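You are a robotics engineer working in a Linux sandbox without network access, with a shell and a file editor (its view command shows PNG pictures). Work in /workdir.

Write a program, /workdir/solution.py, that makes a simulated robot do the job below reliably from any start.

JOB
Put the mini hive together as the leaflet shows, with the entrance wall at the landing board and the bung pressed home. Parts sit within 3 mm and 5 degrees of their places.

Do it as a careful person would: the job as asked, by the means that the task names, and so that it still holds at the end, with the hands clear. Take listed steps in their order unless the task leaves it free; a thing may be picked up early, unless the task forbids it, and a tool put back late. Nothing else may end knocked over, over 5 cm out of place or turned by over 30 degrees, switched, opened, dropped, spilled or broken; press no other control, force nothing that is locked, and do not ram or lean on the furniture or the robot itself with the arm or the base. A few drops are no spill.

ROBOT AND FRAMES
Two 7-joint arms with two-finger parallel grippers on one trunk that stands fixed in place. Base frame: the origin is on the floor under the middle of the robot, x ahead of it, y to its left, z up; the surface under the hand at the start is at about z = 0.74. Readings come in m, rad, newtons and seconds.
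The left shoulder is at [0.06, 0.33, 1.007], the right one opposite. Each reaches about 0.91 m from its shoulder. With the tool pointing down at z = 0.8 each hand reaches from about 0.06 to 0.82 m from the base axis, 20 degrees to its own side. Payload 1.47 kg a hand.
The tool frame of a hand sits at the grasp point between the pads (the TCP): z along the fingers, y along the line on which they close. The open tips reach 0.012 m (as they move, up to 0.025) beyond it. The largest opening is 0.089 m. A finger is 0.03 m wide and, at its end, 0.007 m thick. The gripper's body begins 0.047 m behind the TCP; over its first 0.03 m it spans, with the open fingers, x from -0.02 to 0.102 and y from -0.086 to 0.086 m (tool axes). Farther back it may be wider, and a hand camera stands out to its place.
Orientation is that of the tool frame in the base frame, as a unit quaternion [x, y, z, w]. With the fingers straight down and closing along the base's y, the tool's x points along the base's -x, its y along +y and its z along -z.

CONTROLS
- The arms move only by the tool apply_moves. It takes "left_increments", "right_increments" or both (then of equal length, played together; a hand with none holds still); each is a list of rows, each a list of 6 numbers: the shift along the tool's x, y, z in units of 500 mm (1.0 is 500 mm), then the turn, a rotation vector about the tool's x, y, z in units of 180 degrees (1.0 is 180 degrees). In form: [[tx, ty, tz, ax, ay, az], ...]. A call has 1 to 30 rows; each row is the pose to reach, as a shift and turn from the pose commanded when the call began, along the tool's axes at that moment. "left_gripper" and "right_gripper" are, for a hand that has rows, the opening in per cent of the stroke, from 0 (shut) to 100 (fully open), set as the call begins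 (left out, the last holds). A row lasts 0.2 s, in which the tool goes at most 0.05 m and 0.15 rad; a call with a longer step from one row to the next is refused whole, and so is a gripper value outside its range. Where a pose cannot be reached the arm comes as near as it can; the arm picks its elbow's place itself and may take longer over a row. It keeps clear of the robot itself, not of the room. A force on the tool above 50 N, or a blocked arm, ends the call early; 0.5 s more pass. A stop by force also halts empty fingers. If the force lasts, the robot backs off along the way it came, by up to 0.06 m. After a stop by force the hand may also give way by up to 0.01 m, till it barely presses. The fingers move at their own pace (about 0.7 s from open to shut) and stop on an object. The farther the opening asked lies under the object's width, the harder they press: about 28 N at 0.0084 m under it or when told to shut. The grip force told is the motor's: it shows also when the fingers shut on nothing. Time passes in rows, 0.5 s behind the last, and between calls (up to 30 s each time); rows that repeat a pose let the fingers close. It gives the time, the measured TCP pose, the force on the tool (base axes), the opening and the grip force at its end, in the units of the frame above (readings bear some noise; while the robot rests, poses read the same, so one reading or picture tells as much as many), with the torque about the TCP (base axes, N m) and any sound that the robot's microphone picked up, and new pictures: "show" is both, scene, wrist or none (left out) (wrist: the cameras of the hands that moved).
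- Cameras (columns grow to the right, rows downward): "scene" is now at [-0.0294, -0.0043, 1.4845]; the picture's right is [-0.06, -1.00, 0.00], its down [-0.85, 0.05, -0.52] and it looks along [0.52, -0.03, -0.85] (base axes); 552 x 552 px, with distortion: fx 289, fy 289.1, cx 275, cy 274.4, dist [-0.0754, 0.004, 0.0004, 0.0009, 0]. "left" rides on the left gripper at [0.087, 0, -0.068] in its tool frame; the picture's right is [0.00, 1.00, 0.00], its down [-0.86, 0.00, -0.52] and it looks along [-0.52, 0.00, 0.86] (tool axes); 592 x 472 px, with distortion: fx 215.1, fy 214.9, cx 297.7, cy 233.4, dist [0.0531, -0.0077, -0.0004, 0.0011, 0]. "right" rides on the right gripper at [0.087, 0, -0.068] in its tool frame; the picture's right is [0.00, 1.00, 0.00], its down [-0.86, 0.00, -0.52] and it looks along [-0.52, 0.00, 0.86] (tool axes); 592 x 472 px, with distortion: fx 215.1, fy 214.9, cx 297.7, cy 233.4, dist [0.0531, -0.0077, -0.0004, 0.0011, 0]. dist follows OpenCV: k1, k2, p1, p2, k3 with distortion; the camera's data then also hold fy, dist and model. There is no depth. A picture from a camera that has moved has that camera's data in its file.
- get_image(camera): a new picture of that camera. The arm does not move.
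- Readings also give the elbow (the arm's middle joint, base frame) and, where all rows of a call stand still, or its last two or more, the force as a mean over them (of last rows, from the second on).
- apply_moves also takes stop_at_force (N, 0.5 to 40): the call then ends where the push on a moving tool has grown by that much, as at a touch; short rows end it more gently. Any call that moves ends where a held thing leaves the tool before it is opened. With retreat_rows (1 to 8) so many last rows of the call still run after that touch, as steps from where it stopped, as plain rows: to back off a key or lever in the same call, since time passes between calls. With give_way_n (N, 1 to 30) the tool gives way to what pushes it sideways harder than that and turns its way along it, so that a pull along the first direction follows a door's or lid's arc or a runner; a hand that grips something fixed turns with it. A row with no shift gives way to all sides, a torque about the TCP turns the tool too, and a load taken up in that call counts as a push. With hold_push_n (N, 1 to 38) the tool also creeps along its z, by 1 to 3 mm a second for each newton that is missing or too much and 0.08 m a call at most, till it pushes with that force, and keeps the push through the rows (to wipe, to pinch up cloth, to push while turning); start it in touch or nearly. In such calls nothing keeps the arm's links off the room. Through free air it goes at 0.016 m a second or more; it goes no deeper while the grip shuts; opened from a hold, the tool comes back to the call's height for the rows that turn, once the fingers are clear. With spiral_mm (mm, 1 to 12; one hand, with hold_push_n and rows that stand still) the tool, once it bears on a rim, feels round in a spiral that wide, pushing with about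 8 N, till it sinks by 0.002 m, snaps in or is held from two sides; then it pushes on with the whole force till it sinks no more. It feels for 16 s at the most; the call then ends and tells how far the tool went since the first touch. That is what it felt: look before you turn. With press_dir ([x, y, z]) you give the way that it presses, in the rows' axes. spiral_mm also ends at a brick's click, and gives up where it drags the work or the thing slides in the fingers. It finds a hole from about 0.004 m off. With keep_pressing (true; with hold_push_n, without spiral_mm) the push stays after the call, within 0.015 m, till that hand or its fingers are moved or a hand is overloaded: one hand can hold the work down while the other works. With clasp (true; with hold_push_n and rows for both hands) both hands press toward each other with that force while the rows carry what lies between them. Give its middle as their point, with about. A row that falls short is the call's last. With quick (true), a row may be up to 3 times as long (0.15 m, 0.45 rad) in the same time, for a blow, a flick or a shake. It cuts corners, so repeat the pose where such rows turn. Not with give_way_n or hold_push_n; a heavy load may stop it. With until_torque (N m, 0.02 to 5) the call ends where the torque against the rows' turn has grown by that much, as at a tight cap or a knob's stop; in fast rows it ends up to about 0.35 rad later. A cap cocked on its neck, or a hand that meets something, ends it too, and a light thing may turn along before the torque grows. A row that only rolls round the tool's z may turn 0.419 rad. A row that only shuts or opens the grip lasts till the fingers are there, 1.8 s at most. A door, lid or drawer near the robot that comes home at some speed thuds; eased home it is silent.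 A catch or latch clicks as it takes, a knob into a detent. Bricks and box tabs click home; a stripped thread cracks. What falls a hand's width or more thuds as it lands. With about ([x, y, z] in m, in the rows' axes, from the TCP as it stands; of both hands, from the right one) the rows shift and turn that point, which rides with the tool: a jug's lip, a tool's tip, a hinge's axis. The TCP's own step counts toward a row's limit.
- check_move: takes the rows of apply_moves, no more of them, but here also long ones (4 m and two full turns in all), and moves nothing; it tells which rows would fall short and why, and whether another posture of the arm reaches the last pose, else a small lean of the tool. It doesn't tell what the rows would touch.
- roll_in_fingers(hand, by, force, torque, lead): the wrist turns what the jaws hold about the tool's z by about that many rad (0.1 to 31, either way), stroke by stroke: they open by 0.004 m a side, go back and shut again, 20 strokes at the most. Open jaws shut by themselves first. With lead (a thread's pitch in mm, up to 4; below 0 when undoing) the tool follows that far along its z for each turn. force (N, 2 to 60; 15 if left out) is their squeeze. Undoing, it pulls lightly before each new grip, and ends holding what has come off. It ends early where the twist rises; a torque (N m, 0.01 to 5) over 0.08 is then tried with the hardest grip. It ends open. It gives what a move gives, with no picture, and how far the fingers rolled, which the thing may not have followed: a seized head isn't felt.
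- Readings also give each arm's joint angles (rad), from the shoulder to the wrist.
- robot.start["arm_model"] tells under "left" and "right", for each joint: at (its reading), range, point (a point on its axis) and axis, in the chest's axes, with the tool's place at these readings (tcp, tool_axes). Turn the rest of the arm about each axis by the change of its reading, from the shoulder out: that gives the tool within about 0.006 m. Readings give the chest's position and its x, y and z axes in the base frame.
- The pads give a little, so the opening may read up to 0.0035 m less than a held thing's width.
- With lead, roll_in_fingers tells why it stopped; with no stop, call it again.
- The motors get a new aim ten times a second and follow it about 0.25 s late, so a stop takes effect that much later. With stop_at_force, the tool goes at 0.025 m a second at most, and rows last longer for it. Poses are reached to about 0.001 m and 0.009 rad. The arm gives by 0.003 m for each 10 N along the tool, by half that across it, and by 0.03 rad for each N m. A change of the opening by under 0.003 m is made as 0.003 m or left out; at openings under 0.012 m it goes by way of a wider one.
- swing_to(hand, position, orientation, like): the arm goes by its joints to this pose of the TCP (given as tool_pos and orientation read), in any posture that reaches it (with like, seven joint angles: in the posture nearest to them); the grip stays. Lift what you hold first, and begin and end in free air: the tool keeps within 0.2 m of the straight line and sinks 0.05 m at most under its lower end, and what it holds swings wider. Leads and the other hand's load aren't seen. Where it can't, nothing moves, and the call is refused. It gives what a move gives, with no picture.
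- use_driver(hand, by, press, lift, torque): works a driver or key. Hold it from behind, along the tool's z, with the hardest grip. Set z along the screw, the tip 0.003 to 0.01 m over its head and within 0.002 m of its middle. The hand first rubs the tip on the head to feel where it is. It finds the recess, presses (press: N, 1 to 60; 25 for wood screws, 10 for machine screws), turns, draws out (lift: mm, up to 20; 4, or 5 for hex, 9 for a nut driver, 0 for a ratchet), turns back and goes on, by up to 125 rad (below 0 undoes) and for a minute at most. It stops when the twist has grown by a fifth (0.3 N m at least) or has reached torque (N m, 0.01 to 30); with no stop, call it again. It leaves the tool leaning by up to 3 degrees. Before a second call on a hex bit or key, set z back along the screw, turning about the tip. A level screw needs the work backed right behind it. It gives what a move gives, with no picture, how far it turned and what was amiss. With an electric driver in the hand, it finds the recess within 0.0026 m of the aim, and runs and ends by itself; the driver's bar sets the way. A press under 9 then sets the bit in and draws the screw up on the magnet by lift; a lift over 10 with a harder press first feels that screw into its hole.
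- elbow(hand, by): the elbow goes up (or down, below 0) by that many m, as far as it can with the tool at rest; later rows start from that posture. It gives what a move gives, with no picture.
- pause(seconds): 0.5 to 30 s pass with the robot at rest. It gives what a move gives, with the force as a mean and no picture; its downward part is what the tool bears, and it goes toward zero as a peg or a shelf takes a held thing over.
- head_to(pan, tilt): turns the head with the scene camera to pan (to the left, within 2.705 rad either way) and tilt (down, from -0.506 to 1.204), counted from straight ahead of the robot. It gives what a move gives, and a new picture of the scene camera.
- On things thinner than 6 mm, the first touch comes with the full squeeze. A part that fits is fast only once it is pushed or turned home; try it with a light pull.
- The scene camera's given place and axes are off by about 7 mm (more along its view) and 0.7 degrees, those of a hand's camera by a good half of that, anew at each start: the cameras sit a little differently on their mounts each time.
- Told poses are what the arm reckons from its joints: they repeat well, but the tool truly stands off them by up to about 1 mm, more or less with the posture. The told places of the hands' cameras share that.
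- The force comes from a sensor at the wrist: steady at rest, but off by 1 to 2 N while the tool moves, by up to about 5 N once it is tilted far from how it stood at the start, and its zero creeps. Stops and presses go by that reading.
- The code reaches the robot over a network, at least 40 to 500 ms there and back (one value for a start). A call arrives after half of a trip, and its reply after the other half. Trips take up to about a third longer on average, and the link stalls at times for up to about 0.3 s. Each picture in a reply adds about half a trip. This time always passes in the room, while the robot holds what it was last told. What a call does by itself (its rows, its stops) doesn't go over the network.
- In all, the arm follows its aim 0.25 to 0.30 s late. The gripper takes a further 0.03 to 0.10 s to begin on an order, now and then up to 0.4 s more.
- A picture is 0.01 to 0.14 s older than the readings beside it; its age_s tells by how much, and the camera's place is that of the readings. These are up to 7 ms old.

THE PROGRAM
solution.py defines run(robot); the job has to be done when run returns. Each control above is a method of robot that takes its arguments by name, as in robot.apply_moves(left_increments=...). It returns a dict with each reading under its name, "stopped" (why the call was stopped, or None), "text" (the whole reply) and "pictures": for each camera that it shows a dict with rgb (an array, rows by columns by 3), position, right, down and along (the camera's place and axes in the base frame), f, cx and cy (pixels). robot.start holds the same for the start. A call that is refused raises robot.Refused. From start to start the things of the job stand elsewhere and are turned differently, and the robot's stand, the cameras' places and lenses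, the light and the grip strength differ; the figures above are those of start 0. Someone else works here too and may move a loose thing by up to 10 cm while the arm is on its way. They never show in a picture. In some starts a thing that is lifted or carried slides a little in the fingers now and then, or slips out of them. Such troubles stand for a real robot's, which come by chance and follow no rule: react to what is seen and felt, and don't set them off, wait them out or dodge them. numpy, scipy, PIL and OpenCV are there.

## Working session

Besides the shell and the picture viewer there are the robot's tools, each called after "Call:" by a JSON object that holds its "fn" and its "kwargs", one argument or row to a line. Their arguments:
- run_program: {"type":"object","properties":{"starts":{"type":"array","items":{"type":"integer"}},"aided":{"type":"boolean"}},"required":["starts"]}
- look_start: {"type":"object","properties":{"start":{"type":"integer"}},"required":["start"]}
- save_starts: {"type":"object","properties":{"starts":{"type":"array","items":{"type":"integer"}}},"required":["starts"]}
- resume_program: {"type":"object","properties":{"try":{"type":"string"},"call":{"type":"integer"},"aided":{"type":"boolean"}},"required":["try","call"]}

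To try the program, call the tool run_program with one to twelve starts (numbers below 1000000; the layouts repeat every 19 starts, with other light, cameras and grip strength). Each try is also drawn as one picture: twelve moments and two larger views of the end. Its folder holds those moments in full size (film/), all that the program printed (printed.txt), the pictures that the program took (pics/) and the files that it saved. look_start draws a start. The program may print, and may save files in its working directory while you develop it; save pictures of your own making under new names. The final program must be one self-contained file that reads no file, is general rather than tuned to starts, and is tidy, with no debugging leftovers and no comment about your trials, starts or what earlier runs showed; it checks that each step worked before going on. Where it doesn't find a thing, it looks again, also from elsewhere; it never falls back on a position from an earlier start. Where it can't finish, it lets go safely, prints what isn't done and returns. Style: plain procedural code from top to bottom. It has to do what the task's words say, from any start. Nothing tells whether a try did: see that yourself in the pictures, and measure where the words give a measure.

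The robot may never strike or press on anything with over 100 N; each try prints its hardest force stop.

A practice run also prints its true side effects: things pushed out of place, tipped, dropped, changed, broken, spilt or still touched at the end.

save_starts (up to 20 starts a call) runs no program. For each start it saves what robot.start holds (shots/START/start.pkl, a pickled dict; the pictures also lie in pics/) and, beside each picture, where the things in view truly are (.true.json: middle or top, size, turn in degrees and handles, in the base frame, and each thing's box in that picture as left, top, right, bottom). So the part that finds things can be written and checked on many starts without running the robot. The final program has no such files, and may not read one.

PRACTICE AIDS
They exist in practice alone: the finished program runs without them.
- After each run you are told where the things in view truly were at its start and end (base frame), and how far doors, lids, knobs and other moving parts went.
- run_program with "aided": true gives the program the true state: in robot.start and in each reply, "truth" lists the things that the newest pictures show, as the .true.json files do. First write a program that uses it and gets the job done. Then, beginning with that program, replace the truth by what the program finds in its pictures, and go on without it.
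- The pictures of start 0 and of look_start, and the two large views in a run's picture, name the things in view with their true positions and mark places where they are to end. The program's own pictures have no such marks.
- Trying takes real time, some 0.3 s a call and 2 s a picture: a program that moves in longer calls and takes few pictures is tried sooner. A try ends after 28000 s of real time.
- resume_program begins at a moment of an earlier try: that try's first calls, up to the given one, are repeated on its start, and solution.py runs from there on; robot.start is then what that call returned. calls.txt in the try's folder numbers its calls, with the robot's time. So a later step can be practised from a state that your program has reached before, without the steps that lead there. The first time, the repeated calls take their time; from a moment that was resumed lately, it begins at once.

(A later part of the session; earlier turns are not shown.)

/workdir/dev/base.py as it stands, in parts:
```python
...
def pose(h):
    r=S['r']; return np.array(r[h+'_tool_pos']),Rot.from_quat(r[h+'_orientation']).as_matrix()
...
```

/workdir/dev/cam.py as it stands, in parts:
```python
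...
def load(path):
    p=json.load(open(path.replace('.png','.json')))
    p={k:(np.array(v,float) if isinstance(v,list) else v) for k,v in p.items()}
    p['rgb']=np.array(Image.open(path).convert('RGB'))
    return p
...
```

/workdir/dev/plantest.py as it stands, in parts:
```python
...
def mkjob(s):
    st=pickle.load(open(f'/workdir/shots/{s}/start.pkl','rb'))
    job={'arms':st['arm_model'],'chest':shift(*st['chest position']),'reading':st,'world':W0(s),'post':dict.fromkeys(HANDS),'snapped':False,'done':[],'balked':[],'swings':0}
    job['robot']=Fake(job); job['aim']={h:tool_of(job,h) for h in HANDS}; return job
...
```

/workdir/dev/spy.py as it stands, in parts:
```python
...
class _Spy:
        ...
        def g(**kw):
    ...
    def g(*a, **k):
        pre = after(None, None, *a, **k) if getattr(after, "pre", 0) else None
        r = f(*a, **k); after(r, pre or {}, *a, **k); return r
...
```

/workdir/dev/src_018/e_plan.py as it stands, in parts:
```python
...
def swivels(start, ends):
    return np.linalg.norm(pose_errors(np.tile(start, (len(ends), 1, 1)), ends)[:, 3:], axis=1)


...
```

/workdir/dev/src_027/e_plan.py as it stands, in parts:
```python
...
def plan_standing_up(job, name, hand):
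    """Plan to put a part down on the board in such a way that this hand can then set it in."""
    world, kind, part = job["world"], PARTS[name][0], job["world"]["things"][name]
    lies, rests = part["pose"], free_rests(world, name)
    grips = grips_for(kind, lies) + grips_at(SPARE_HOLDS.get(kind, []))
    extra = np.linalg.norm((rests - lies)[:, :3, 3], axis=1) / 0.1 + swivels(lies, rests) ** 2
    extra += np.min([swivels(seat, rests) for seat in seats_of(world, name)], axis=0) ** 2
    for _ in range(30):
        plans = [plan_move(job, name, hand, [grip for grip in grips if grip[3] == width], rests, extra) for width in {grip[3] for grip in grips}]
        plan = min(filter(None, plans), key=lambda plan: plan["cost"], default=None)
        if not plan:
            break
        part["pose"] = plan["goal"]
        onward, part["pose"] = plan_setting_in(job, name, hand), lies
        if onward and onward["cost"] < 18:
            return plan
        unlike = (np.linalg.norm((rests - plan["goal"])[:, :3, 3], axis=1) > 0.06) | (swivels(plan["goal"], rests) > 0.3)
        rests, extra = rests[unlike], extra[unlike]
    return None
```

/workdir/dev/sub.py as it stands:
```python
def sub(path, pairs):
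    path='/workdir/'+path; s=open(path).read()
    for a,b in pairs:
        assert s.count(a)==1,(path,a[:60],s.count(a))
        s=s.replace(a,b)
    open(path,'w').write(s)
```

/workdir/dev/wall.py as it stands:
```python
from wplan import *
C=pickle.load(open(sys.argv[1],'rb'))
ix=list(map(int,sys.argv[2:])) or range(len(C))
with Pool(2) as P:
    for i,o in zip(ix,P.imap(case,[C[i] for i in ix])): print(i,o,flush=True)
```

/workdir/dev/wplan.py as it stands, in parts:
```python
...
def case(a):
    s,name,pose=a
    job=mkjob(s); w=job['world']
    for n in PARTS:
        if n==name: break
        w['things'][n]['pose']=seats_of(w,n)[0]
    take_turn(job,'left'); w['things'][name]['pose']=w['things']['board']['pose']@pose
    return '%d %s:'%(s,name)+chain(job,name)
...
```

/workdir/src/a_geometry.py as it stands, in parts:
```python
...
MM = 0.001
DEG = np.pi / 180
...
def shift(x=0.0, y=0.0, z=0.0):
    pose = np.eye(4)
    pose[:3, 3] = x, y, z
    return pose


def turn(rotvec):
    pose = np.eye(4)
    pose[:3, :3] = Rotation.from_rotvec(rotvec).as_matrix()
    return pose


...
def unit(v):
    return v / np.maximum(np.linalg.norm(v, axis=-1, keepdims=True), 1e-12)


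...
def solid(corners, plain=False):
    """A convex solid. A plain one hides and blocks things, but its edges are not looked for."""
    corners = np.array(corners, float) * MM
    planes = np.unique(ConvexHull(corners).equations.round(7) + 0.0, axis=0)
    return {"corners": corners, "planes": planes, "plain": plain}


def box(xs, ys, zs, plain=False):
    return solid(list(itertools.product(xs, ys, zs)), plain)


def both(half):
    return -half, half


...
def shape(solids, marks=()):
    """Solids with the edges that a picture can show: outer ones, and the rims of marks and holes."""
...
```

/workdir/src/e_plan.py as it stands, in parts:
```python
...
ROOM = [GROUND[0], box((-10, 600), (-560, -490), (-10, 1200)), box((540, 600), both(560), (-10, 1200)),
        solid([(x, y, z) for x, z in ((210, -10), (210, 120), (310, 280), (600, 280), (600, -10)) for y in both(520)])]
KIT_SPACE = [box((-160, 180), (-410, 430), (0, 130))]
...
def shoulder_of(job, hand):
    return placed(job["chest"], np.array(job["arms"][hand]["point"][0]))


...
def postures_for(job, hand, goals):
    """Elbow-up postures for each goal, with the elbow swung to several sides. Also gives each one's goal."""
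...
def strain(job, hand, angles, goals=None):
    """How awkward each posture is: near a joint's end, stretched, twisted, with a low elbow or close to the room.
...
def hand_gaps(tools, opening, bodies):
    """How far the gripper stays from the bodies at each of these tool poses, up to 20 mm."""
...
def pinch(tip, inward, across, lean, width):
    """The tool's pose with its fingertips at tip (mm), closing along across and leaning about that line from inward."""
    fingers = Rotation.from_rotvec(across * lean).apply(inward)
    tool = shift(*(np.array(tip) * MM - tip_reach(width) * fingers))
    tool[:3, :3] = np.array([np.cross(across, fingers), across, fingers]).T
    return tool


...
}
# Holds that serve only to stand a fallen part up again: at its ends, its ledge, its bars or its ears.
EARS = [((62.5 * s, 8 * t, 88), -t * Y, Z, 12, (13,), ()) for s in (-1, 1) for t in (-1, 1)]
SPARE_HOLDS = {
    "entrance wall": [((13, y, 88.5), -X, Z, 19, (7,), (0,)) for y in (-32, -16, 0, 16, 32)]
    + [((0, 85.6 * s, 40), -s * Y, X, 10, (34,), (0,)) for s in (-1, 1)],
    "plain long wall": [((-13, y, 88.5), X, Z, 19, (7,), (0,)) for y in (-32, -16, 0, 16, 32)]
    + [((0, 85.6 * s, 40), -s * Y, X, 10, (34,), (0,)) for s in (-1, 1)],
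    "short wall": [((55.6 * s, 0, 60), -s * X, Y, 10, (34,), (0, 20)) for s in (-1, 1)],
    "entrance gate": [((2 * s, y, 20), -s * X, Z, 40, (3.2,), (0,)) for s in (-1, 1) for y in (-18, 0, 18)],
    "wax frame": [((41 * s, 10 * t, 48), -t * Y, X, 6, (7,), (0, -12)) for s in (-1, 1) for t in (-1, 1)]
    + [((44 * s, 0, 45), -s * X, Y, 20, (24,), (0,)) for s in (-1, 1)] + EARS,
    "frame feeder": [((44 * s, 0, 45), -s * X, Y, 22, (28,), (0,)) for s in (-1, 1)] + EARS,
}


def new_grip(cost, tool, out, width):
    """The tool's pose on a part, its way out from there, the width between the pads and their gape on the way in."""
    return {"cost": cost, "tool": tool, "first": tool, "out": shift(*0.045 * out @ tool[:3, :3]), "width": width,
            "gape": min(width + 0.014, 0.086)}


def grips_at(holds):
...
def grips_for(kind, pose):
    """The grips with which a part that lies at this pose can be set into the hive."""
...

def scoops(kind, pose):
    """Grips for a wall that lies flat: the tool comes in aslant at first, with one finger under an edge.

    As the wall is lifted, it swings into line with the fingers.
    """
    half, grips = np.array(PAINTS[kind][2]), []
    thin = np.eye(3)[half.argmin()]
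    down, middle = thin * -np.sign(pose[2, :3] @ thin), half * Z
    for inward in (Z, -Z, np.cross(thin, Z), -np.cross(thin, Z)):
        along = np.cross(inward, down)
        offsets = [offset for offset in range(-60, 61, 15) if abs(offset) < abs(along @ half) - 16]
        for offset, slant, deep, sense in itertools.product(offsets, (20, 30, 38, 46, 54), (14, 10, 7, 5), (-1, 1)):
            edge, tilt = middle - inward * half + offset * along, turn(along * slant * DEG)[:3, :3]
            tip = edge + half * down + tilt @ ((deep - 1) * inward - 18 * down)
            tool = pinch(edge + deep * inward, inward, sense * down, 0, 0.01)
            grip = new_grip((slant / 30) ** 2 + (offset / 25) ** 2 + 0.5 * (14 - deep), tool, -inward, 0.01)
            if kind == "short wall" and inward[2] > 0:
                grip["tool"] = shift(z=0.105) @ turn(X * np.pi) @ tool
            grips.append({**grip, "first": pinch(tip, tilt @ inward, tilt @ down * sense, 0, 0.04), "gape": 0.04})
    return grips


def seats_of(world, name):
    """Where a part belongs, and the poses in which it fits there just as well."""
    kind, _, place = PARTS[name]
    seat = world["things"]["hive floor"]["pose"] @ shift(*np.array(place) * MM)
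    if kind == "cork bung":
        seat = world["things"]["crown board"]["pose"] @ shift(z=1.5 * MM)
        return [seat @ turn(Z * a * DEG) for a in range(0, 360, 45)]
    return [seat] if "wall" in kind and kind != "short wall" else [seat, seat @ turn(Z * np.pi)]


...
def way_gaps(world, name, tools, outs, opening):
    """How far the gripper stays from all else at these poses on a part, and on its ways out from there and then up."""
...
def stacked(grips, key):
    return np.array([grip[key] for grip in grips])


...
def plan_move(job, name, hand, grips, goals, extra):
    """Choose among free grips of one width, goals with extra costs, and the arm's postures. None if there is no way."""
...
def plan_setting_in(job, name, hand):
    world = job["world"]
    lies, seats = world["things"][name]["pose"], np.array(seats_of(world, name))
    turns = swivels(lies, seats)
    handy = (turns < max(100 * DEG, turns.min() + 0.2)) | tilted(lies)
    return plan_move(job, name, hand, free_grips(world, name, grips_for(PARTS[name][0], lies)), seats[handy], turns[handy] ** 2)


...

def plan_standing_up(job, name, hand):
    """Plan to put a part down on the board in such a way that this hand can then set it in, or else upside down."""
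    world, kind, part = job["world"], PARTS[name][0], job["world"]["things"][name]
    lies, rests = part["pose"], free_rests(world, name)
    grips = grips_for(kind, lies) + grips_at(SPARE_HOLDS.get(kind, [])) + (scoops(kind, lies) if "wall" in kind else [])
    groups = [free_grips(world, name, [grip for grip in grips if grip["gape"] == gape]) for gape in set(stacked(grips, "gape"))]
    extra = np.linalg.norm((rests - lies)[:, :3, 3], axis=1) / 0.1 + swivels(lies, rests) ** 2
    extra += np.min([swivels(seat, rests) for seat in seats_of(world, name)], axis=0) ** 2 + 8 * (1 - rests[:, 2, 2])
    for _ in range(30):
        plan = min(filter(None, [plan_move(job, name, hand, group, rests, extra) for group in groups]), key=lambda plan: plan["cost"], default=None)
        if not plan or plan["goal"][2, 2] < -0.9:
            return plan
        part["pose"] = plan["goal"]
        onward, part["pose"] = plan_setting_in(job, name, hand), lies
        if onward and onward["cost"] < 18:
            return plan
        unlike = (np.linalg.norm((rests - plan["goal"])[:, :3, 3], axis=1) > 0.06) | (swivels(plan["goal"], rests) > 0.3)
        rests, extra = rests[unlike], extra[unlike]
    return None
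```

```bash
cd /workdir/dev; export OMP_NUM_THREADS=1 OPENBLAS_NUM_THREADS=1; cat > wdbg.py <<'E'
from wplan import *
import T, collections
G=plan_move.__globals__
_fg,_pm,_br=G['free_grips'],G['plan_move'],G['best_route']
def fg(world,name,grips):
    r=_fg(world,name,grips)
    if len(r) and (sys._getframe(1).f_code.co_name!='plan_setting_in'): print('  free gape %.0f: %d of %d'%(grips[0]['gape']/MM,len(r),len(grips)),dict(collections.Counter(str(g['tool'][:3,2].round().astype(int)) for g in r)))
    return r
def br(job,hand,routes,extra):
    r=_br(job,hand,routes,extra)
    if routes.shape[1]>1:
        out=[]
        for leg in (0,1,2,3,4):
            q,ix=postures_for(job,hand,routes[:200,leg]); out.append('%d'%np.isfinite(strain(job,hand,q,routes[ix,leg])).reshape(-1,4).any(1).sum())
        print('     ',sys._getframe(2).f_code.co_name,hand,'routes',len(routes),'reach',out,'best %.1f'%r[0])
    return r
G['free_grips'],G['best_route']=fg,br
C=pickle.load(open(sys.argv[1],'rb'))
for i in sys.argv[2:]: print(case(C[int(i)]))
E
python3 wdbg.py wcases.pkl 6 11 | cut -c1-200 | head -70
```

```text
2 plain long wall: | NONE 16s
  free gape 40: 92 of 1120 {'[0 0 1]': 92}
      plan_standing_up right routes 162 reach ['162', '137', '119', '43', '96'] best 29.0
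      plan_setting_in right routes 6 reach ['0', '0', '0', '6', '6'] best inf
      plan_standing_up right routes 172 reach ['172', '148', '129', '37', '104'] best 37.5
  free gape 40: 92 of 1120 {'[0 0 1]': 92}
      plan_standing_up left routes 162 reach ['162', '162', '162', '132', '139'] best 27.3
      plan_setting_in left routes 6 reach ['0', '0', '0', '0', '0'] best inf
      plan_standing_up left routes 172 reach ['172', '172', '172', '136', '147'] best 29.5
      plan_setting_in left routes 3 reach ['0', '0', '0', '0', '3'] best inf
      plan_standing_up left routes 143 reach ['143', '143', '143', '109', '127'] best 36.5
4 plain long wall: | l c36 gape40 tcp[  0   0 -15] sl54 room4.6 lean23>0 [ 80. 240.] up-1 35s | NONE 11s
```

```bash
cd /workdir/dev; ls ../shots | wc -l; python3 - <<'E'
import json,glob,numpy as np
kit=('wall','frame','gate','crown','roof','bung','floor','work board')
for s in sorted(glob.glob('/workdir/shots/*'),key=lambda x:int(x.split('/')[-1])):
    T={}
    for f in glob.glob(s+'/pics/*.true.json'):
        for t in json.load(open(f))['things']: T[t['name']]=t
    b=np.array(T['mini hive work board']['centre'][:2]) if 'mini hive work board' in T else np.array(T['hive floor']['centre'][:2])-(0.051,0)
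    print(s.split('/')[-1],b,[(n[:22],((np.array(t.get('centre',t.get('top',[0,0,0]))[:2])-b)*1e3).round().astype(int).tolist(),(np.array(t.get('size',[0]))*1e3).round().astype(int).tolist()) for n,t in T.items() if not any(k in n for k in kit)])
E
python3 - <<'E'
from PIL import Image
ims=[Image.open(f'/workdir/shots/{s}/pics/000_scene.png').crop((60,40,500,330)) for s in range(16)]
o=Image.new('RGB',(440*4,290*4))
for k,i in enumerate(ims): o.paste(i,(k%4*440,k//4*290))
o.save('/workdir/dev/v.png')
E
```

```text
19
0 [ 0.42 -0.05] []
1 [ 0.42 -0.2 ] []
2 [ 0.47 -0.05] []
3 [ 0.42 -0.2 ] [('little blue t-shirt', [316, 383], [0])]
4 [ 0.57 -0.15] []
5 [ 0.57 -0.1 ] []
6 [ 0.42 -0.2 ] [('little blue t-shirt', [316, 383], [0])]
7 [ 0.52 -0.2 ] []
8 [ 0.47 -0.15] [('mini hive leaflet', [321, -163], [420, 193, 265])]
9 [ 0.47 -0.2 ] [('little blue t-shirt', [316, 383], [0])]
10 [ 0.57 -0.2 ] []
11 [ 0.52 -0.1 ] []
12 [ 0.47 -0.2 ] []
13 [ 0.42 -0.2 ] [('little blue t-shirt', [316, 383], [0])]
14 [ 0.62 -0.1 ] []
15 [ 0.47 -0.15] []
16 [ 0.52 -0.15] []
17 [ 0.47 -0.15] []
18 [ 0.57 -0.1 ] []
```

View /workdir/dev/v.png

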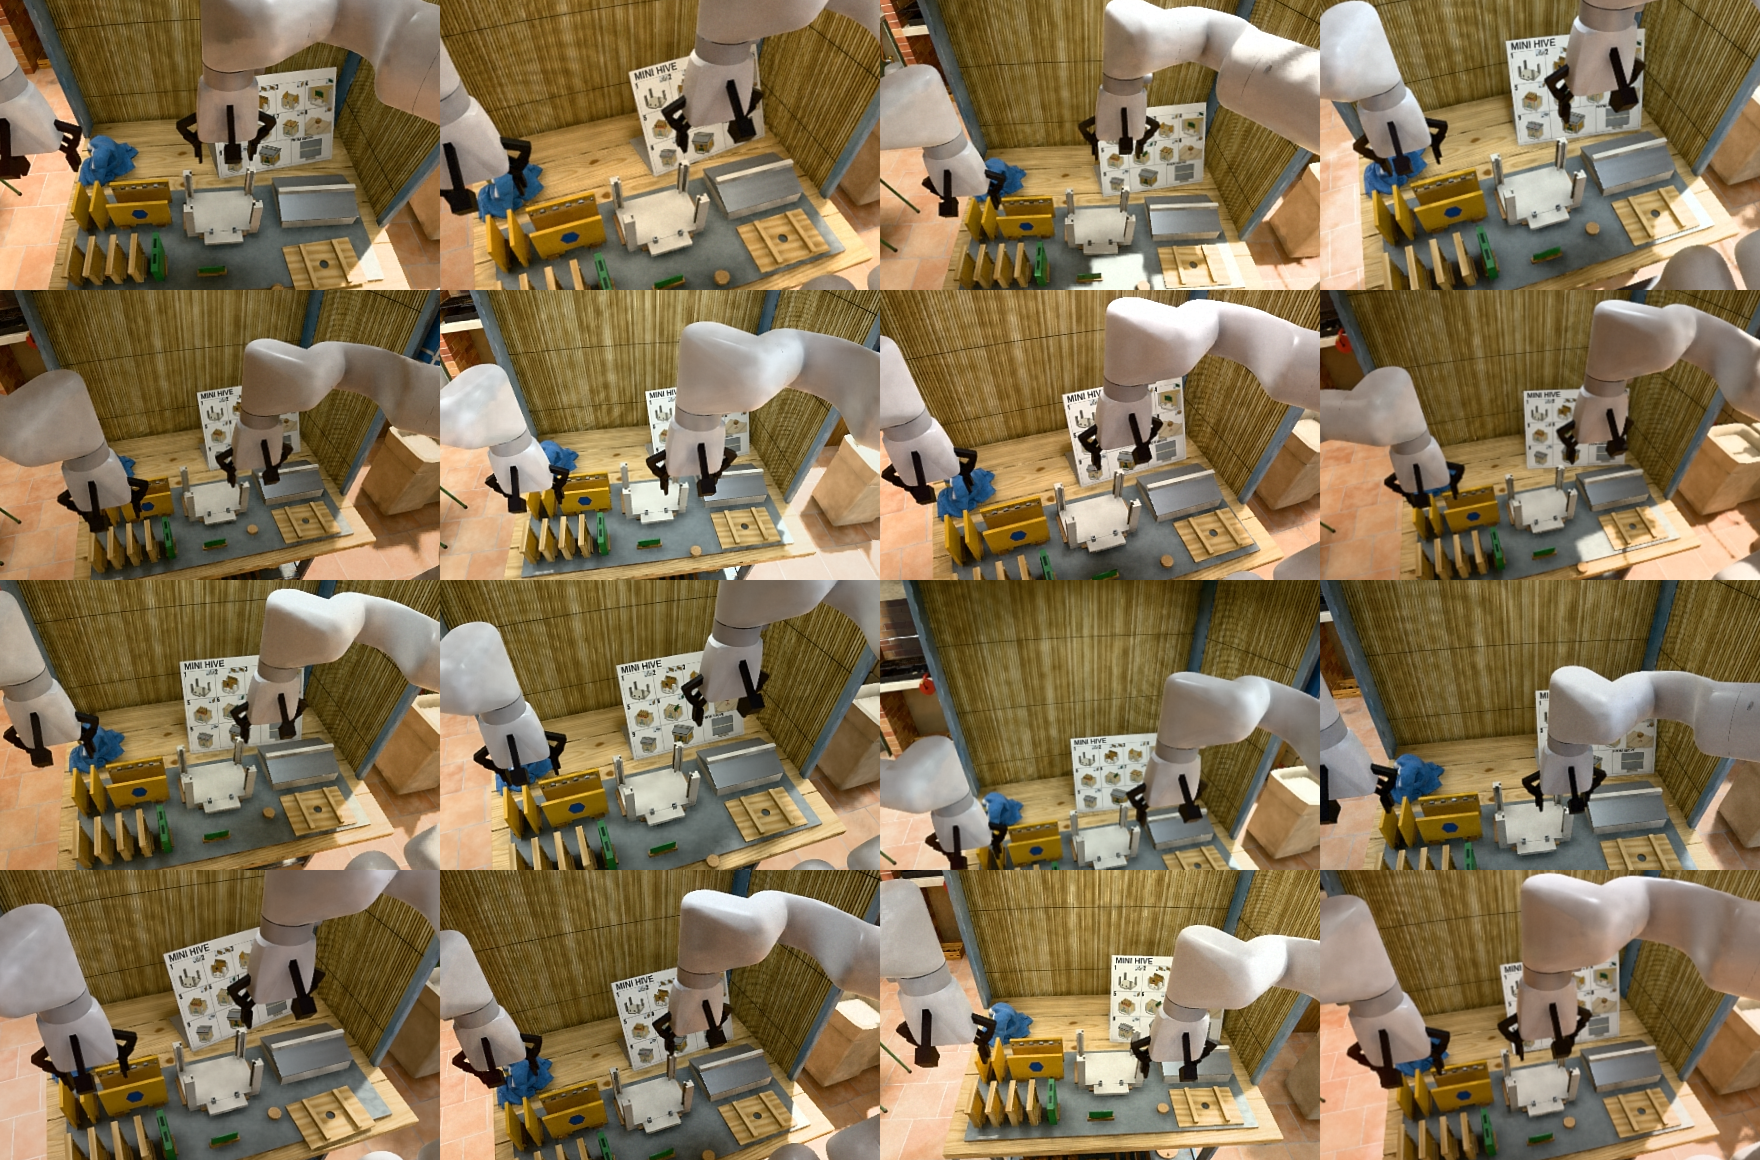

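```bash
cd /workdir/dev; export OMP_NUM_THREADS=1 OPENBLAS_NUM_THREADS=1; python3 - <<'E'
import glob,pickle,numpy as np
out={}
for f in sorted(glob.glob('/workdir/runs/02[5679]_*/rec.pkl')):
    s=int(f.split('start')[1].split('/')[0])
    for r in pickle.load(open(f,'rb')):
        for t in r['truth'] or []:
            if 'leaflet' in t['name'] and 'board' in r['poses']: out[s%19]=(((np.array(t['centre'][:2])-r['poses']['board'][:2,3])*1e3).round().tolist(),t['yaw'])
print(dict(sorted(out.items())))
E
cat > w2.py <<'E'
from wplan import *
job=mkjob(4); w=job['world']; name='plain long wall'; w['things']['entrance wall']['pose']=seats_of(w,'entrance wall')[0]
p=w['things'][name]; p['pose']=w['things']['board']['pose']@shift(0.08,0.24,0.105)@turn(X*np.pi)
g=[x for x in grips_at(SPARE_HOLDS[name]) if x['width']<0.011]; F=stacked(g,'first'); it=[(p['shape']['solids'],np.eye(4))]
print(np.c_[F[:,:3,2],way_gaps(w,name,p['pose']@F,stacked(g,'out'),0.024)*1e3,hand_gaps(F,0.018,it)*1e3][:30])
E
python3 w2.py
```

```text
{0: ([352.0, -201.0], -80.0), 1: ([358.0, -239.0], -81.0), 2: ([353.0, -222.0], -81.0), 3: ([354.0, -231.0], -97.0), 4: ([360.0, -225.0], -85.0), 5: ([350.0, -231.0], -82.0), 6: ([332.0, -202.0], -87.0), 7: ([361.0, -237.0], -100.0), 8: ([321.0, -163.0], -93.0), 9: ([339.0, -190.0], -89.0), 10: ([358.0, -158.0], -94.0), 11: ([358.0, -270.0], -92.0), 12: ([357.0, -152.0], -78.0), 13: ([339.0, -194.0], -86.0), 14: ([315.0, -235.0], -94.0), 15: ([350.0, -157.0], -89.0), 16: ([333.0, -231.0], -81.0), 17: ([344.0, -171.0], -93.0), 18: ([354.0, -245.0], -84.0)}
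[[  0.     1.     0.    -4.54   4.  ]
 [  0.     1.     0.   -33.     4.  ]
 [  0.     0.98   0.21  -4.88   4.  ]
 [  0.     0.98   0.21 -16.91   4.  ]
 [  0.     0.98  -0.21 -14.     4.  ]
 [  0.     0.98  -0.21 -34.13   4.  ]
 [  0.     0.91   0.41  -4.91   4.  ]
 [  0.     0.91   0.41  -4.95   4.  ]
 [  0.     0.91  -0.41 -34.9    4.  ]
 [  0.     0.91  -0.41 -34.86   4.  ]
 [  0.     0.83   0.56  -4.75   4.  ]
 [  0.     0.83   0.56  -4.75   4.  ]
 [  0.     0.83  -0.56 -34.73   4.  ]
 [  0.     0.83  -0.56 -34.54   4.  ]
 [  0.     0.73   0.68  -3.19   4.  ]
 [  0.     0.73   0.68  -4.32   4.  ]
 [  0.     0.73  -0.68 -34.62   2.25]
 [  0.     0.73  -0.68 -34.63   2.25]
 [  0.     0.63   0.78  -3.     4.  ]
 [  0.     0.63   0.78  -4.61   4.  ]
 [  0.     0.63  -0.78 -33.77  -1.81]
 [  0.     0.63  -0.78 -34.88  -1.81]
 [  0.     0.53   0.85  -2.29   4.  ]
 [  0.     0.53   0.85  -3.41   4.  ]
 [  0.     0.53  -0.85 -35.    -3.46]
 [  0.     0.53  -0.85 -34.88  -3.46]
 [  0.     0.42   0.91  -2.83   4.  ]
 [  0.     0.42   0.91  -2.83   4.  ]
 [  0.     0.42  -0.91 -34.85  -3.89]
 [  0.     0.42  -0.91 -34.83  -3.89]]
```

```bash
cd /workdir/dev; export OMP_NUM_THREADS=1 OPENBLAS_NUM_THREADS=1; python3 - <<'E'
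from sub import sub
sub('src/e_plan.py',[
('''        solid([(x, y, z) for x, z in ((210, -10), (210, 120), (310, 280), (600, 280), (600, -10)) for y in both(520)])]''',
'''        solid([(x, y, z) for x, z in ((210, -10), (210, 120), (310, 280), (600, 280), (600, -10)) for y in (-520, 110)]),
        box((225, 600), (285, 520), (-10, 65))]'''),
('''def plan_standing_up(job, name, hand):
    """Plan to put a part down on the board in such a way that this hand can then set it in, or else upside down."""''',
'''def plan_standing_up(job, name, hand):
    """Plan to put a part down on the board in such a way that this hand can then set it in, or at least turn it further."""'''),
('''    grips = grips_for(kind, lies) + grips_at(SPARE_HOLDS.get(kind, [])) + (scoops(kind, lies) if "wall" in kind else [])
''','''    if lies[2, 2] < -0.99:
        rests = rests[rests[:, 2, 2] > -0.99]
    grips = grips_for(kind, lies) + [{**grip, "out": shift(z=-0.045)} for grip in grips_at(SPARE_HOLDS.get(kind, []))]
    grips += scoops(kind, lies) if "wall" in kind else []
'''),
('''        if not plan or plan["goal"][2, 2] < -0.9:
            return plan
        part["pose"] = plan["goal"]
        onward, part["pose"] = plan_setting_in(job, name, hand), lies
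        if onward and onward["cost"] < 18:
''','''        if not plan:
            break
        part["pose"], upside_down = plan["goal"], plan["goal"][2, 2] < -0.99
        onward, part["pose"] = (plan_standing_up if upside_down else plan_setting_in)(job, name, hand), lies
        if onward and (upside_down or onward["cost"] < 18):
'''),
('''    down, middle = thin * -np.sign(pose[2, :3] @ thin), half * Z
''','''    down, middle = thin * -np.sign(pose[2, :3] @ thin), half * Z
    if abs(pose[2, :3] @ thin) < 0.5:
        return grips
''')])
E
python3 wall.py wcases.pkl
```

```text
0 0 entrance wall: | NONE 19s
1 0 plain long wall: | l c10 gape40 tcp[  0 -15 116] sl54 room2.1 lean28>0 [ 80. 220.] up1 29s | l c0 gape32 tcp[-4  0 94] sl0 room7.0 lean0>0 hive 1s
2 11 entrance wall: | NONE 19s
3 11 plain long wall: | NONE 24s
4 15 entrance wall: | l c11 gape40 tcp[  0 -30 123] sl46 room2.3 lean6>0 [  0. 220.] up1 31s | l c0 gape32 tcp[ 4  0 94] sl0 room7.0 lean0>0 hive 1s
5 17 plain long wall: | r c2 gape32 tcp[-4  0 94] sl0 room6.6 lean51>0 hive 2s
6 2 plain long wall: | l c15 gape33 tcp[-35 -22  88] sl0 room1.0 lean21>90 [-80. -60.] up1 25s | r c0 gape32 tcp[-4  0 94] sl0 room7.0 lean0>0 hive 2s
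7 4 entrance wall: | r c3 gape32 tcp[ 4 -5 97] sl0 room7.0 lean19>12 hive 2s
8 8 entrance wall: | r c11 gape24 tcp[  0 -81  57] sl0 room2.9 lean56>47 [-80.  40.] up1 85s | l c0 gape32 tcp[ 4  0 94] sl0 room7.0 lean0>0 hive 1s
9 1 second short wall: | l c9 gape40 tcp[-15   0 120] sl46 room3.3 lean44>0 [ 80. 220.] up1 24s | l c1 gape24 tcp[ 0  0 96] sl0 room7.0 lean0>0 hive 1s
10 9 plain long wall: | r c33 gape40 tcp[  0 -15 -18] sl38 room5.8 lean39>90 [-166. -145.] up0 105s | r c15 gape32 tcp[-4 39 99] sl0 room2.5 lean56>34 hive 4s
Still running in the background as job /tmp/bash_jobs.1000/99050f3fa029 (pid 11148).
```

```bash
cat /tmp/bash_jobs.1000/99050f3fa029/stdout | tail -2; cat /tmp/bash_jobs.1000/99050f3fa029/rc; kill -- -$(cat /tmp/bash_jobs.1000/99050f3fa029/pid) 2>/dev/null; cd /workdir/dev; export OMP_NUM_THREADS=1 OPENBLAS_NUM_THREADS=1; timeout 300 python3 wdbg.py wcases.pkl 3 10 | cut -c1-200 | head -60
```

```text
10 9 plain long wall: | r c33 gape40 tcp[  0 -15 -18] sl38 room5.8 lean39>90 [-166. -145.] up0 105s | r c15 gape32 tcp[-4 39 99] sl0 room2.5 lean56>34 hive 4s
11 4 plain long wall: | NONE 695s
0
  free gape 33: 16 of 150 {'[1 0 0]': 16}
      plan_standing_up right routes 341 reach ['0', '0', '0', '70', '74'] best inf
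  free gape 33: 16 of 150 {'[1 0 0]': 16}
      plan_standing_up left routes 341 reach ['0', '26', '0', '58', '49'] best inf
11 plain long wall: | NONE 24s
  free gape 40: 92 of 1120 {'[0 0 1]': 92}
  free gape 33: 13 of 150 {'[1 0 0]': 13}
      plan_standing_up right routes 242 reach ['200', '200', '196', '125', '105'] best 33.3
      plan_standing_up right routes 350 reach ['0', '0', '0', '38', '38'] best inf
      plan_setting_in right routes 28 reach ['28', '28', '28', '28', '28'] best 14.8
  free gape 40: 92 of 1120 {'[0 0 1]': 92}
  free gape 33: 13 of 150 {'[1 0 0]': 13}
      plan_standing_up left routes 242 reach ['195', '200', '198', '71', '72'] best 30.2
      plan_standing_up left routes 350 reach ['0', '15', '0', '31', '23'] best inf
      plan_setting_in left routes 23 reach ['0', '0', '0', '0', '0'] best inf
      plan_standing_up left routes 254 reach ['192', '200', '196', '64', '68'] best 35.4
      plan_standing_up left routes 341 reach ['0', '12', '0', '37', '22'] best inf
  free gape 24: 4 of 60 {'[0 0 1]': 3, '[ 0 -1  1]': 1}
      plan_standing_up left routes 474 reach ['153', '200', '153', '103', '103'] best 26.5
      plan_setting_in left routes 52 reach ['0', '0', '0', '38', '48'] best inf
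      plan_standing_up left routes 450 reach ['149', '200', '149', '99', '104'] best 27.0
      plan_setting_in left routes 34 reach ['0', '0', '0', '29', '34'] best inf
      plan_standing_up left routes 442 reach ['151', '200', '151', '95', '97'] best 27.0
      plan_setting_in left routes 54 reach ['0', '0', '0', '38', '48'] best inf
      plan_standing_up left routes 438 reach ['149', '200', '149', '96', '101'] best 27.1
      plan_setting_in left routes 34 reach ['0', '0', '0', '29', '34'] best inf
      plan_standing_up left routes 432 reach ['151', '200', '151', '91', '93'] best 27.3
      plan_setting_in left routes 32 reach ['0', '18', '2', '30', '32'] best inf
      plan_standing_up left routes 422 reach ['149', '200', '149', '82', '83'] best 28.8
      plan_setting_in left routes 7 reach ['7', '7', '7', '7', '7'] best 11.7
  free gape 40: 92 of 1120 {'[0 0 1]': 92}
  free gape 33: 13 of 150 {'[1 0 0]': 13}
      plan_standing_up right routes 242 reach ['200', '200', '196', '125', '105'] best 33.3
      plan_standing_up right routes 350 reach ['0', '0', '0', '38', '38'] best inf
      plan_setting_in right routes 28 reach ['28', '28', '28', '28', '28'] best 14.8
      plan_setting_in right routes 28 reach ['24', '22', '28', '28', '28'] best 16.5
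      plan_setting_in left routes 28 reach ['28', '28', '28', '26', '28'] best 17.5
      plan_setting_in right routes 28 reach ['28', '28', '28', '28', '28'] best 14.8
9 plain long wall: | r c33 gape40 tcp[  0 -15 -18] sl38 room5.8 lean39>90 [-166. -145.] up0 107s | r c15 gape32 tcp[-4 39 99] sl0 room2.5 lean56>34 hive 4s
```

```bash
cd /workdir/dev; export OMP_NUM_THREADS=1 OPENBLAS_NUM_THREADS=1; python3 - <<'E'
from sub import sub
s=open('/workdir/src/e_plan.py').read()
a=s.index('def scoops('); b=s.index('def seats_of(')
s=s[:a]+'''def scoops(kind, pose):
    """Grips for a wall that lies flat: the tool comes in aslant at first, with one finger under an edge.

    As the wall is lifted, it swings into line with the fingers.
    """
    grips = []
    for edge, inward, across, width, depths, offsets in SCOOPS.get(kind, []):
        down = across * -np.sign(pose[2, :3] @ across)
        along, gape = np.cross(inward, down), width + 30
        for offset, slant, deep, sense in itertools.product(np.union1d(offsets, np.negative(offsets)), (20, 30, 38, 46, 54), depths, (-1, 1)):
            spot, tilt = edge + offset * along, turn(along * slant * DEG)[:3, :3]
            tip = spot + width / 2 * down + tilt @ ((deep - 1) * inward + (2 - gape / 2) * down)
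            tool = pinch(spot + deep * inward, inward, sense * down, 0, width * MM)
            grip = new_grip((slant / 30) ** 2 + (offset / 25) ** 2 + 0.5 * (depths[0] - deep), tool, -inward, width * MM)
            if kind == "short wall" and inward[2] > 0:
                grip["tool"] = shift(z=0.105) @ turn(X * np.pi) @ tool
            grips.append({**grip, "first": pinch(tip, tilt @ inward, tilt @ down * sense, 0, gape * MM), "gape": gape * MM})
    return [grip for grip in grips if abs(pose[2, :3] @ grip["tool"][:3, 1]) > 0.5]


'''+s[b:]
a=s.index('# Holds that serve only'); b=s.index('def new_grip(')
s=s[:a]+'''# Holds that serve only to stand a fallen part up again: at its ends, its ledge, its bars or its ears.
EARS = [((62.5 * s, 8 * t, 88), -t * Y, Z, 12, (13,), ()) for s in (-1, 1) for t in (-1, 1)]
SPARE_HOLDS = {
    "short wall": [((55.6 * s, 0, 60), -s * X, Y, 10, (34,), (0, 20)) for s in (-1, 1)],
    "entrance gate": [((2 * s, y, 20), -s * X, Z, 40, (3.2,), (0,)) for s in (-1, 1) for y in (-18, 0, 18)],
    "wax frame": [((41 * s, 10 * t, 48), -t * Y, X, 6, (7,), (0, -12)) for s in (-1, 1) for t in (-1, 1)]
    + [((44 * s, 0, 45), -s * X, Y, 20, (24,), (0,)) for s in (-1, 1)] + EARS,
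    "frame feeder": [((44 * s, 0, 45), -s * X, Y, 22, (28,), (0,)) for s in (-1, 1)] + EARS,
}
# The edges under which a finger can go when a wall lies flat.
SHALLOW = (14, 10, 7, 5)
SCOOPS = {"short wall": [((0, 0, 52.5) + out * (55.6, 0, 52.5), -out, Y, 10, SHALLOW, (0, 15, 30)) for out in (X, -X, Z, -Z)]}
for wall, ledge, beside_notch in (("entrance wall", 1, (45, 60)), ("plain long wall", -1, (0, 20, 40, 60))):
    SPARE_HOLDS[wall] = [((13 * ledge, y, 88.5), -ledge * X, Z, 19, (7,), (0,)) for y in range(-48, 49, 16)]
    SPARE_HOLDS[wall] += [((0, 85.6 * s, 40), -s * Y, X, 10, (34,), (0,)) for s in (-1, 1)]
    SCOOPS[wall] = [((4 * ledge, 0, z), -Z, X, 18, depths, (0, 20, 40)) for z, depths in ((105, (22, 18)), (96, (14, 10, 7)))]
    SCOOPS[wall] += [((0, 0, 0), Z, X, 10, SHALLOW, beside_notch)]
    SCOOPS[wall] += [((0, 85.6 * s, 38), -s * Y, X, 10, SHALLOW, (0, 20)) for s in (-1, 1)]


'''+s[b:]
open('/workdir/src/e_plan.py','w').write(s)
sub('src/e_plan.py',[('''    grips += scoops(kind, lies) if "wall" in kind else []
''','''    grips += scoops(kind, lies)
'''),
('''def plan_standing_up(job, name, hand):''','''def plan_standing_up(job, name, hand, tries=24):'''),
('''    for _ in range(30):
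        plan = min(''','''    extra += 10 * (rests[:, :2, 2] * unit(rests[:, :2, 3] - shoulder_of(job, hand)[:2])).sum(1).clip(0) * ("wall" in kind)
    for _ in range(tries):
        plan = min('''),
('''(plan_standing_up if upside_down else plan_setting_in)(job, name, hand), lies''','''plan_standing_up(job, name, hand, 3) if upside_down else plan_setting_in(job, name, hand), lies'''),
('''(swivels(plan["goal"], rests) > 0.3)''','''(swivels(plan["goal"], rests) > 0.3 + 0.3 * ("wall" in kind))''')])
E
timeout 550 python3 wall.py wcases.pkl
```

```text
0 0 entrance wall: | NONE 17s
1 0 plain long wall: | l c7 gape48 tcp[ -4   0 107] sl46 room5.1 lean36>0 [120. 220.] up1 47s | l c1 gape32 tcp[-4  0 94] sl0 room7.0 lean0>0 hive 2s
2 11 entrance wall: | NONE 16s
3 11 plain long wall: | NONE 21s
4 15 entrance wall: | r c25 gape40 tcp[   0 -100   58] sl38 room1.3 lean58>0 [-114. -125.] up-0 33s | r c7 gape32 tcp[  4 -10  98] sl0 room7.0 lean66>24 hive 2s
5 17 plain long wall: | r c2 gape32 tcp[-4  0 94] sl0 room6.6 lean51>0 hive 2s
6 2 plain long wall: | l c14 gape33 tcp[-35 -38  88] sl0 room2.3 lean21>90 [-80.   0.] up1 23s | r c0 gape32 tcp[-4  0 94] sl0 room7.0 lean0>0 hive 2s
7 4 entrance wall: | r c3 gape32 tcp[ 4 -5 97] sl0 room7.0 lean19>12 hive 2s
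8 8 entrance wall: | r c11 gape24 tcp[  0 -81  57] sl0 room2.9 lean56>47 [-80.  40.] up1 39s | l c0 gape32 tcp[ 4  0 94] sl0 room7.0 lean0>0 hive 1s
9 1 second short wall: | l c9 gape40 tcp[ 15   0 116] sl38 room0.9 lean52>0 [ 80. 220.] up1 21s | l c1 gape24 tcp[ 0  0 96] sl0 room7.0 lean0>0 hive 1s
10 9 plain long wall: | l c35 gape40 tcp[  0   0 -11] sl38 room0.7 lean39>0 [ 80. 220.] up-1 43s | l c27 gape24 tcp[ 0 80 21] sl0 room3.1 lean39>51 [ 54. 215.] up0 22s | l c17 gape32 tcp[-4 39 99] sl0 room4.7 lean56>34 hive 4s
11 4 plain long wall: | NONE 217s
```

```bash
cd /workdir; ls; ls dev; wc -l src/*.py; cat dev/build.sh; cat dev/plantest.py
```

```text
dev
pics
runs
shots
solution.py
src
start0
T.py
acc.py
ba.py
base.py
bplan.py
bplan2.py
brief.py
build.sh
cal0L.npy
cal0R.npy
cal2R.npy
cam.py
col.py
col2.py
crown.py
dims.py
dims2.py
dims3.py
dims4.py
dr.py
dr2.py
dropbuild.sh
drops.py
ev.py
ex1.py
ex2.py
ex3.py
ex4.py
ex5.py
fp.py
fw.py
g1.py
g2.py
g3.py
gmap.py
gplan.py
gplan2.py
gplan3.py
gt
gt8.py
hold.py
hold2.py
homes.py
hs.py
kin.py
lost.py
o1.py
o2.py
ov.py
p2.py
pads.py
pb.py
pb2.py
pb3.py
plantest.py
pm.py
pt.py
pt2.py
rect.py
resume.py
roofcal.py
rp.py
selfc.py
sheet.py
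solution_028_clean.py
spy.py
src_015
src_018
src_025
src_027
sub.py
t_kit.py
t_survey.py
tb.py
tb2.py
tb3.py
tb4.py
tp.py
tt.py
v.png
w1.py
w2.py
wall.py
wcases.pkl
wcases.py
wdbg.py
wplan.py
wprof.py
  175 src/a_geometry.py
  141 src/b_kit.py
  167 src/c_vision.py
  222 src/d_search.py
  401 src/e_plan.py
  148 src/f_motion.py
  135 src/g_look.py
  283 src/h_build.py
   22 src/z_run.py
 1694 total
#!/bin/bash
cd /workdir; cat src/*.py > solution.py; if [ "$1" != clean ] && [ -f dev/spy.py ]; then cat dev/spy.py >> solution.py; fi; python3 -c "import ast;ast.parse(open('solution.py').read())"
from T import *
import sys
class Fake:
    def __init__(s,job): s.job=job
    def upd(s,h,q):
        j=s.job; T=arm_chain(j,h,q)[0][0]; r=dict(j['reading']); r[h+'_joint angles']=q[0]; r[h+'_tool_pos']=T[:3,3]; r[h+'_orientation']=Rotation.from_matrix(T[:3,:3]).as_quat(); r['stopped']=None; r['text']=''; return r
    def apply_moves(s,**k):
        h='left' if 'left_increments' in k else 'right'; q=np.array(s.job['reading'][h+'_joint angles'])[None]; T0=arm_chain(s.job,h,q)[0][0]
        for row in k[h+'_increments']: q=follow(s.job,h,q,(T0@twist_pose(np.array(row)*np.repeat((0.5,np.pi),3)))[None],6)
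        return s.upd(h,q)
    def swing_to(s,hand,position,orientation,like): s.job['swings']+=1; return s.upd(hand,np.array([like]))
def mkjob(s):
    st=pickle.load(open(f'/workdir/shots/{s}/start.pkl','rb'))
    job={'arms':st['arm_model'],'chest':shift(*st['chest position']),'reading':st,'world':W0(s),'post':dict.fromkeys(HANDS),'snapped':False,'done':[],'balked':[],'swings':0}
    job['robot']=Fake(job); job['aim']={h:tool_of(job,h) for h in HANDS}; return job
if __name__=='__main__':
  for s in map(int,sys.argv[1:]):
    job=mkjob(s); w=job['world']; t=w['truth']['cork bung']
    if t['tilt']>0: w['things']['cork bung']['pose']=shift(*t['centre'])@turn(-Y*t['tilt']*DEG)@shift(z=-0.0095)
    out='%2d %s '%(s,w['things']['board']['pose'][:2,3]); t0=time.time()
    take_turn(job,'left')
    for n in PARTS:
        job['swings']=0
        try: p=make_plan(job,n)
        except Mishap as m: out+=' NONE'; p=None
        if p:
            T=w['things'][n]['pose']@p['tool']; h=p['hand']
            seat=p['goal']; travel(job,h,p['entry'],p['posture']); glide(job,h,at_least(w,seat@p['tool'],0.22))
            out+=' %s%s%.0f/%.0f%s'%(h[0].upper(),'' if job['post'][OTHER[h]]=='watching' else '!',p['cost'],np.degrees(np.arccos(-T[2,2].clip(-1,1))),'s'*job['swings'])
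        w['things'][n]['pose']=seats_of(w,n)[0]
    print(out,'%.0fs'%(time.time()-t0),flush=True)
```

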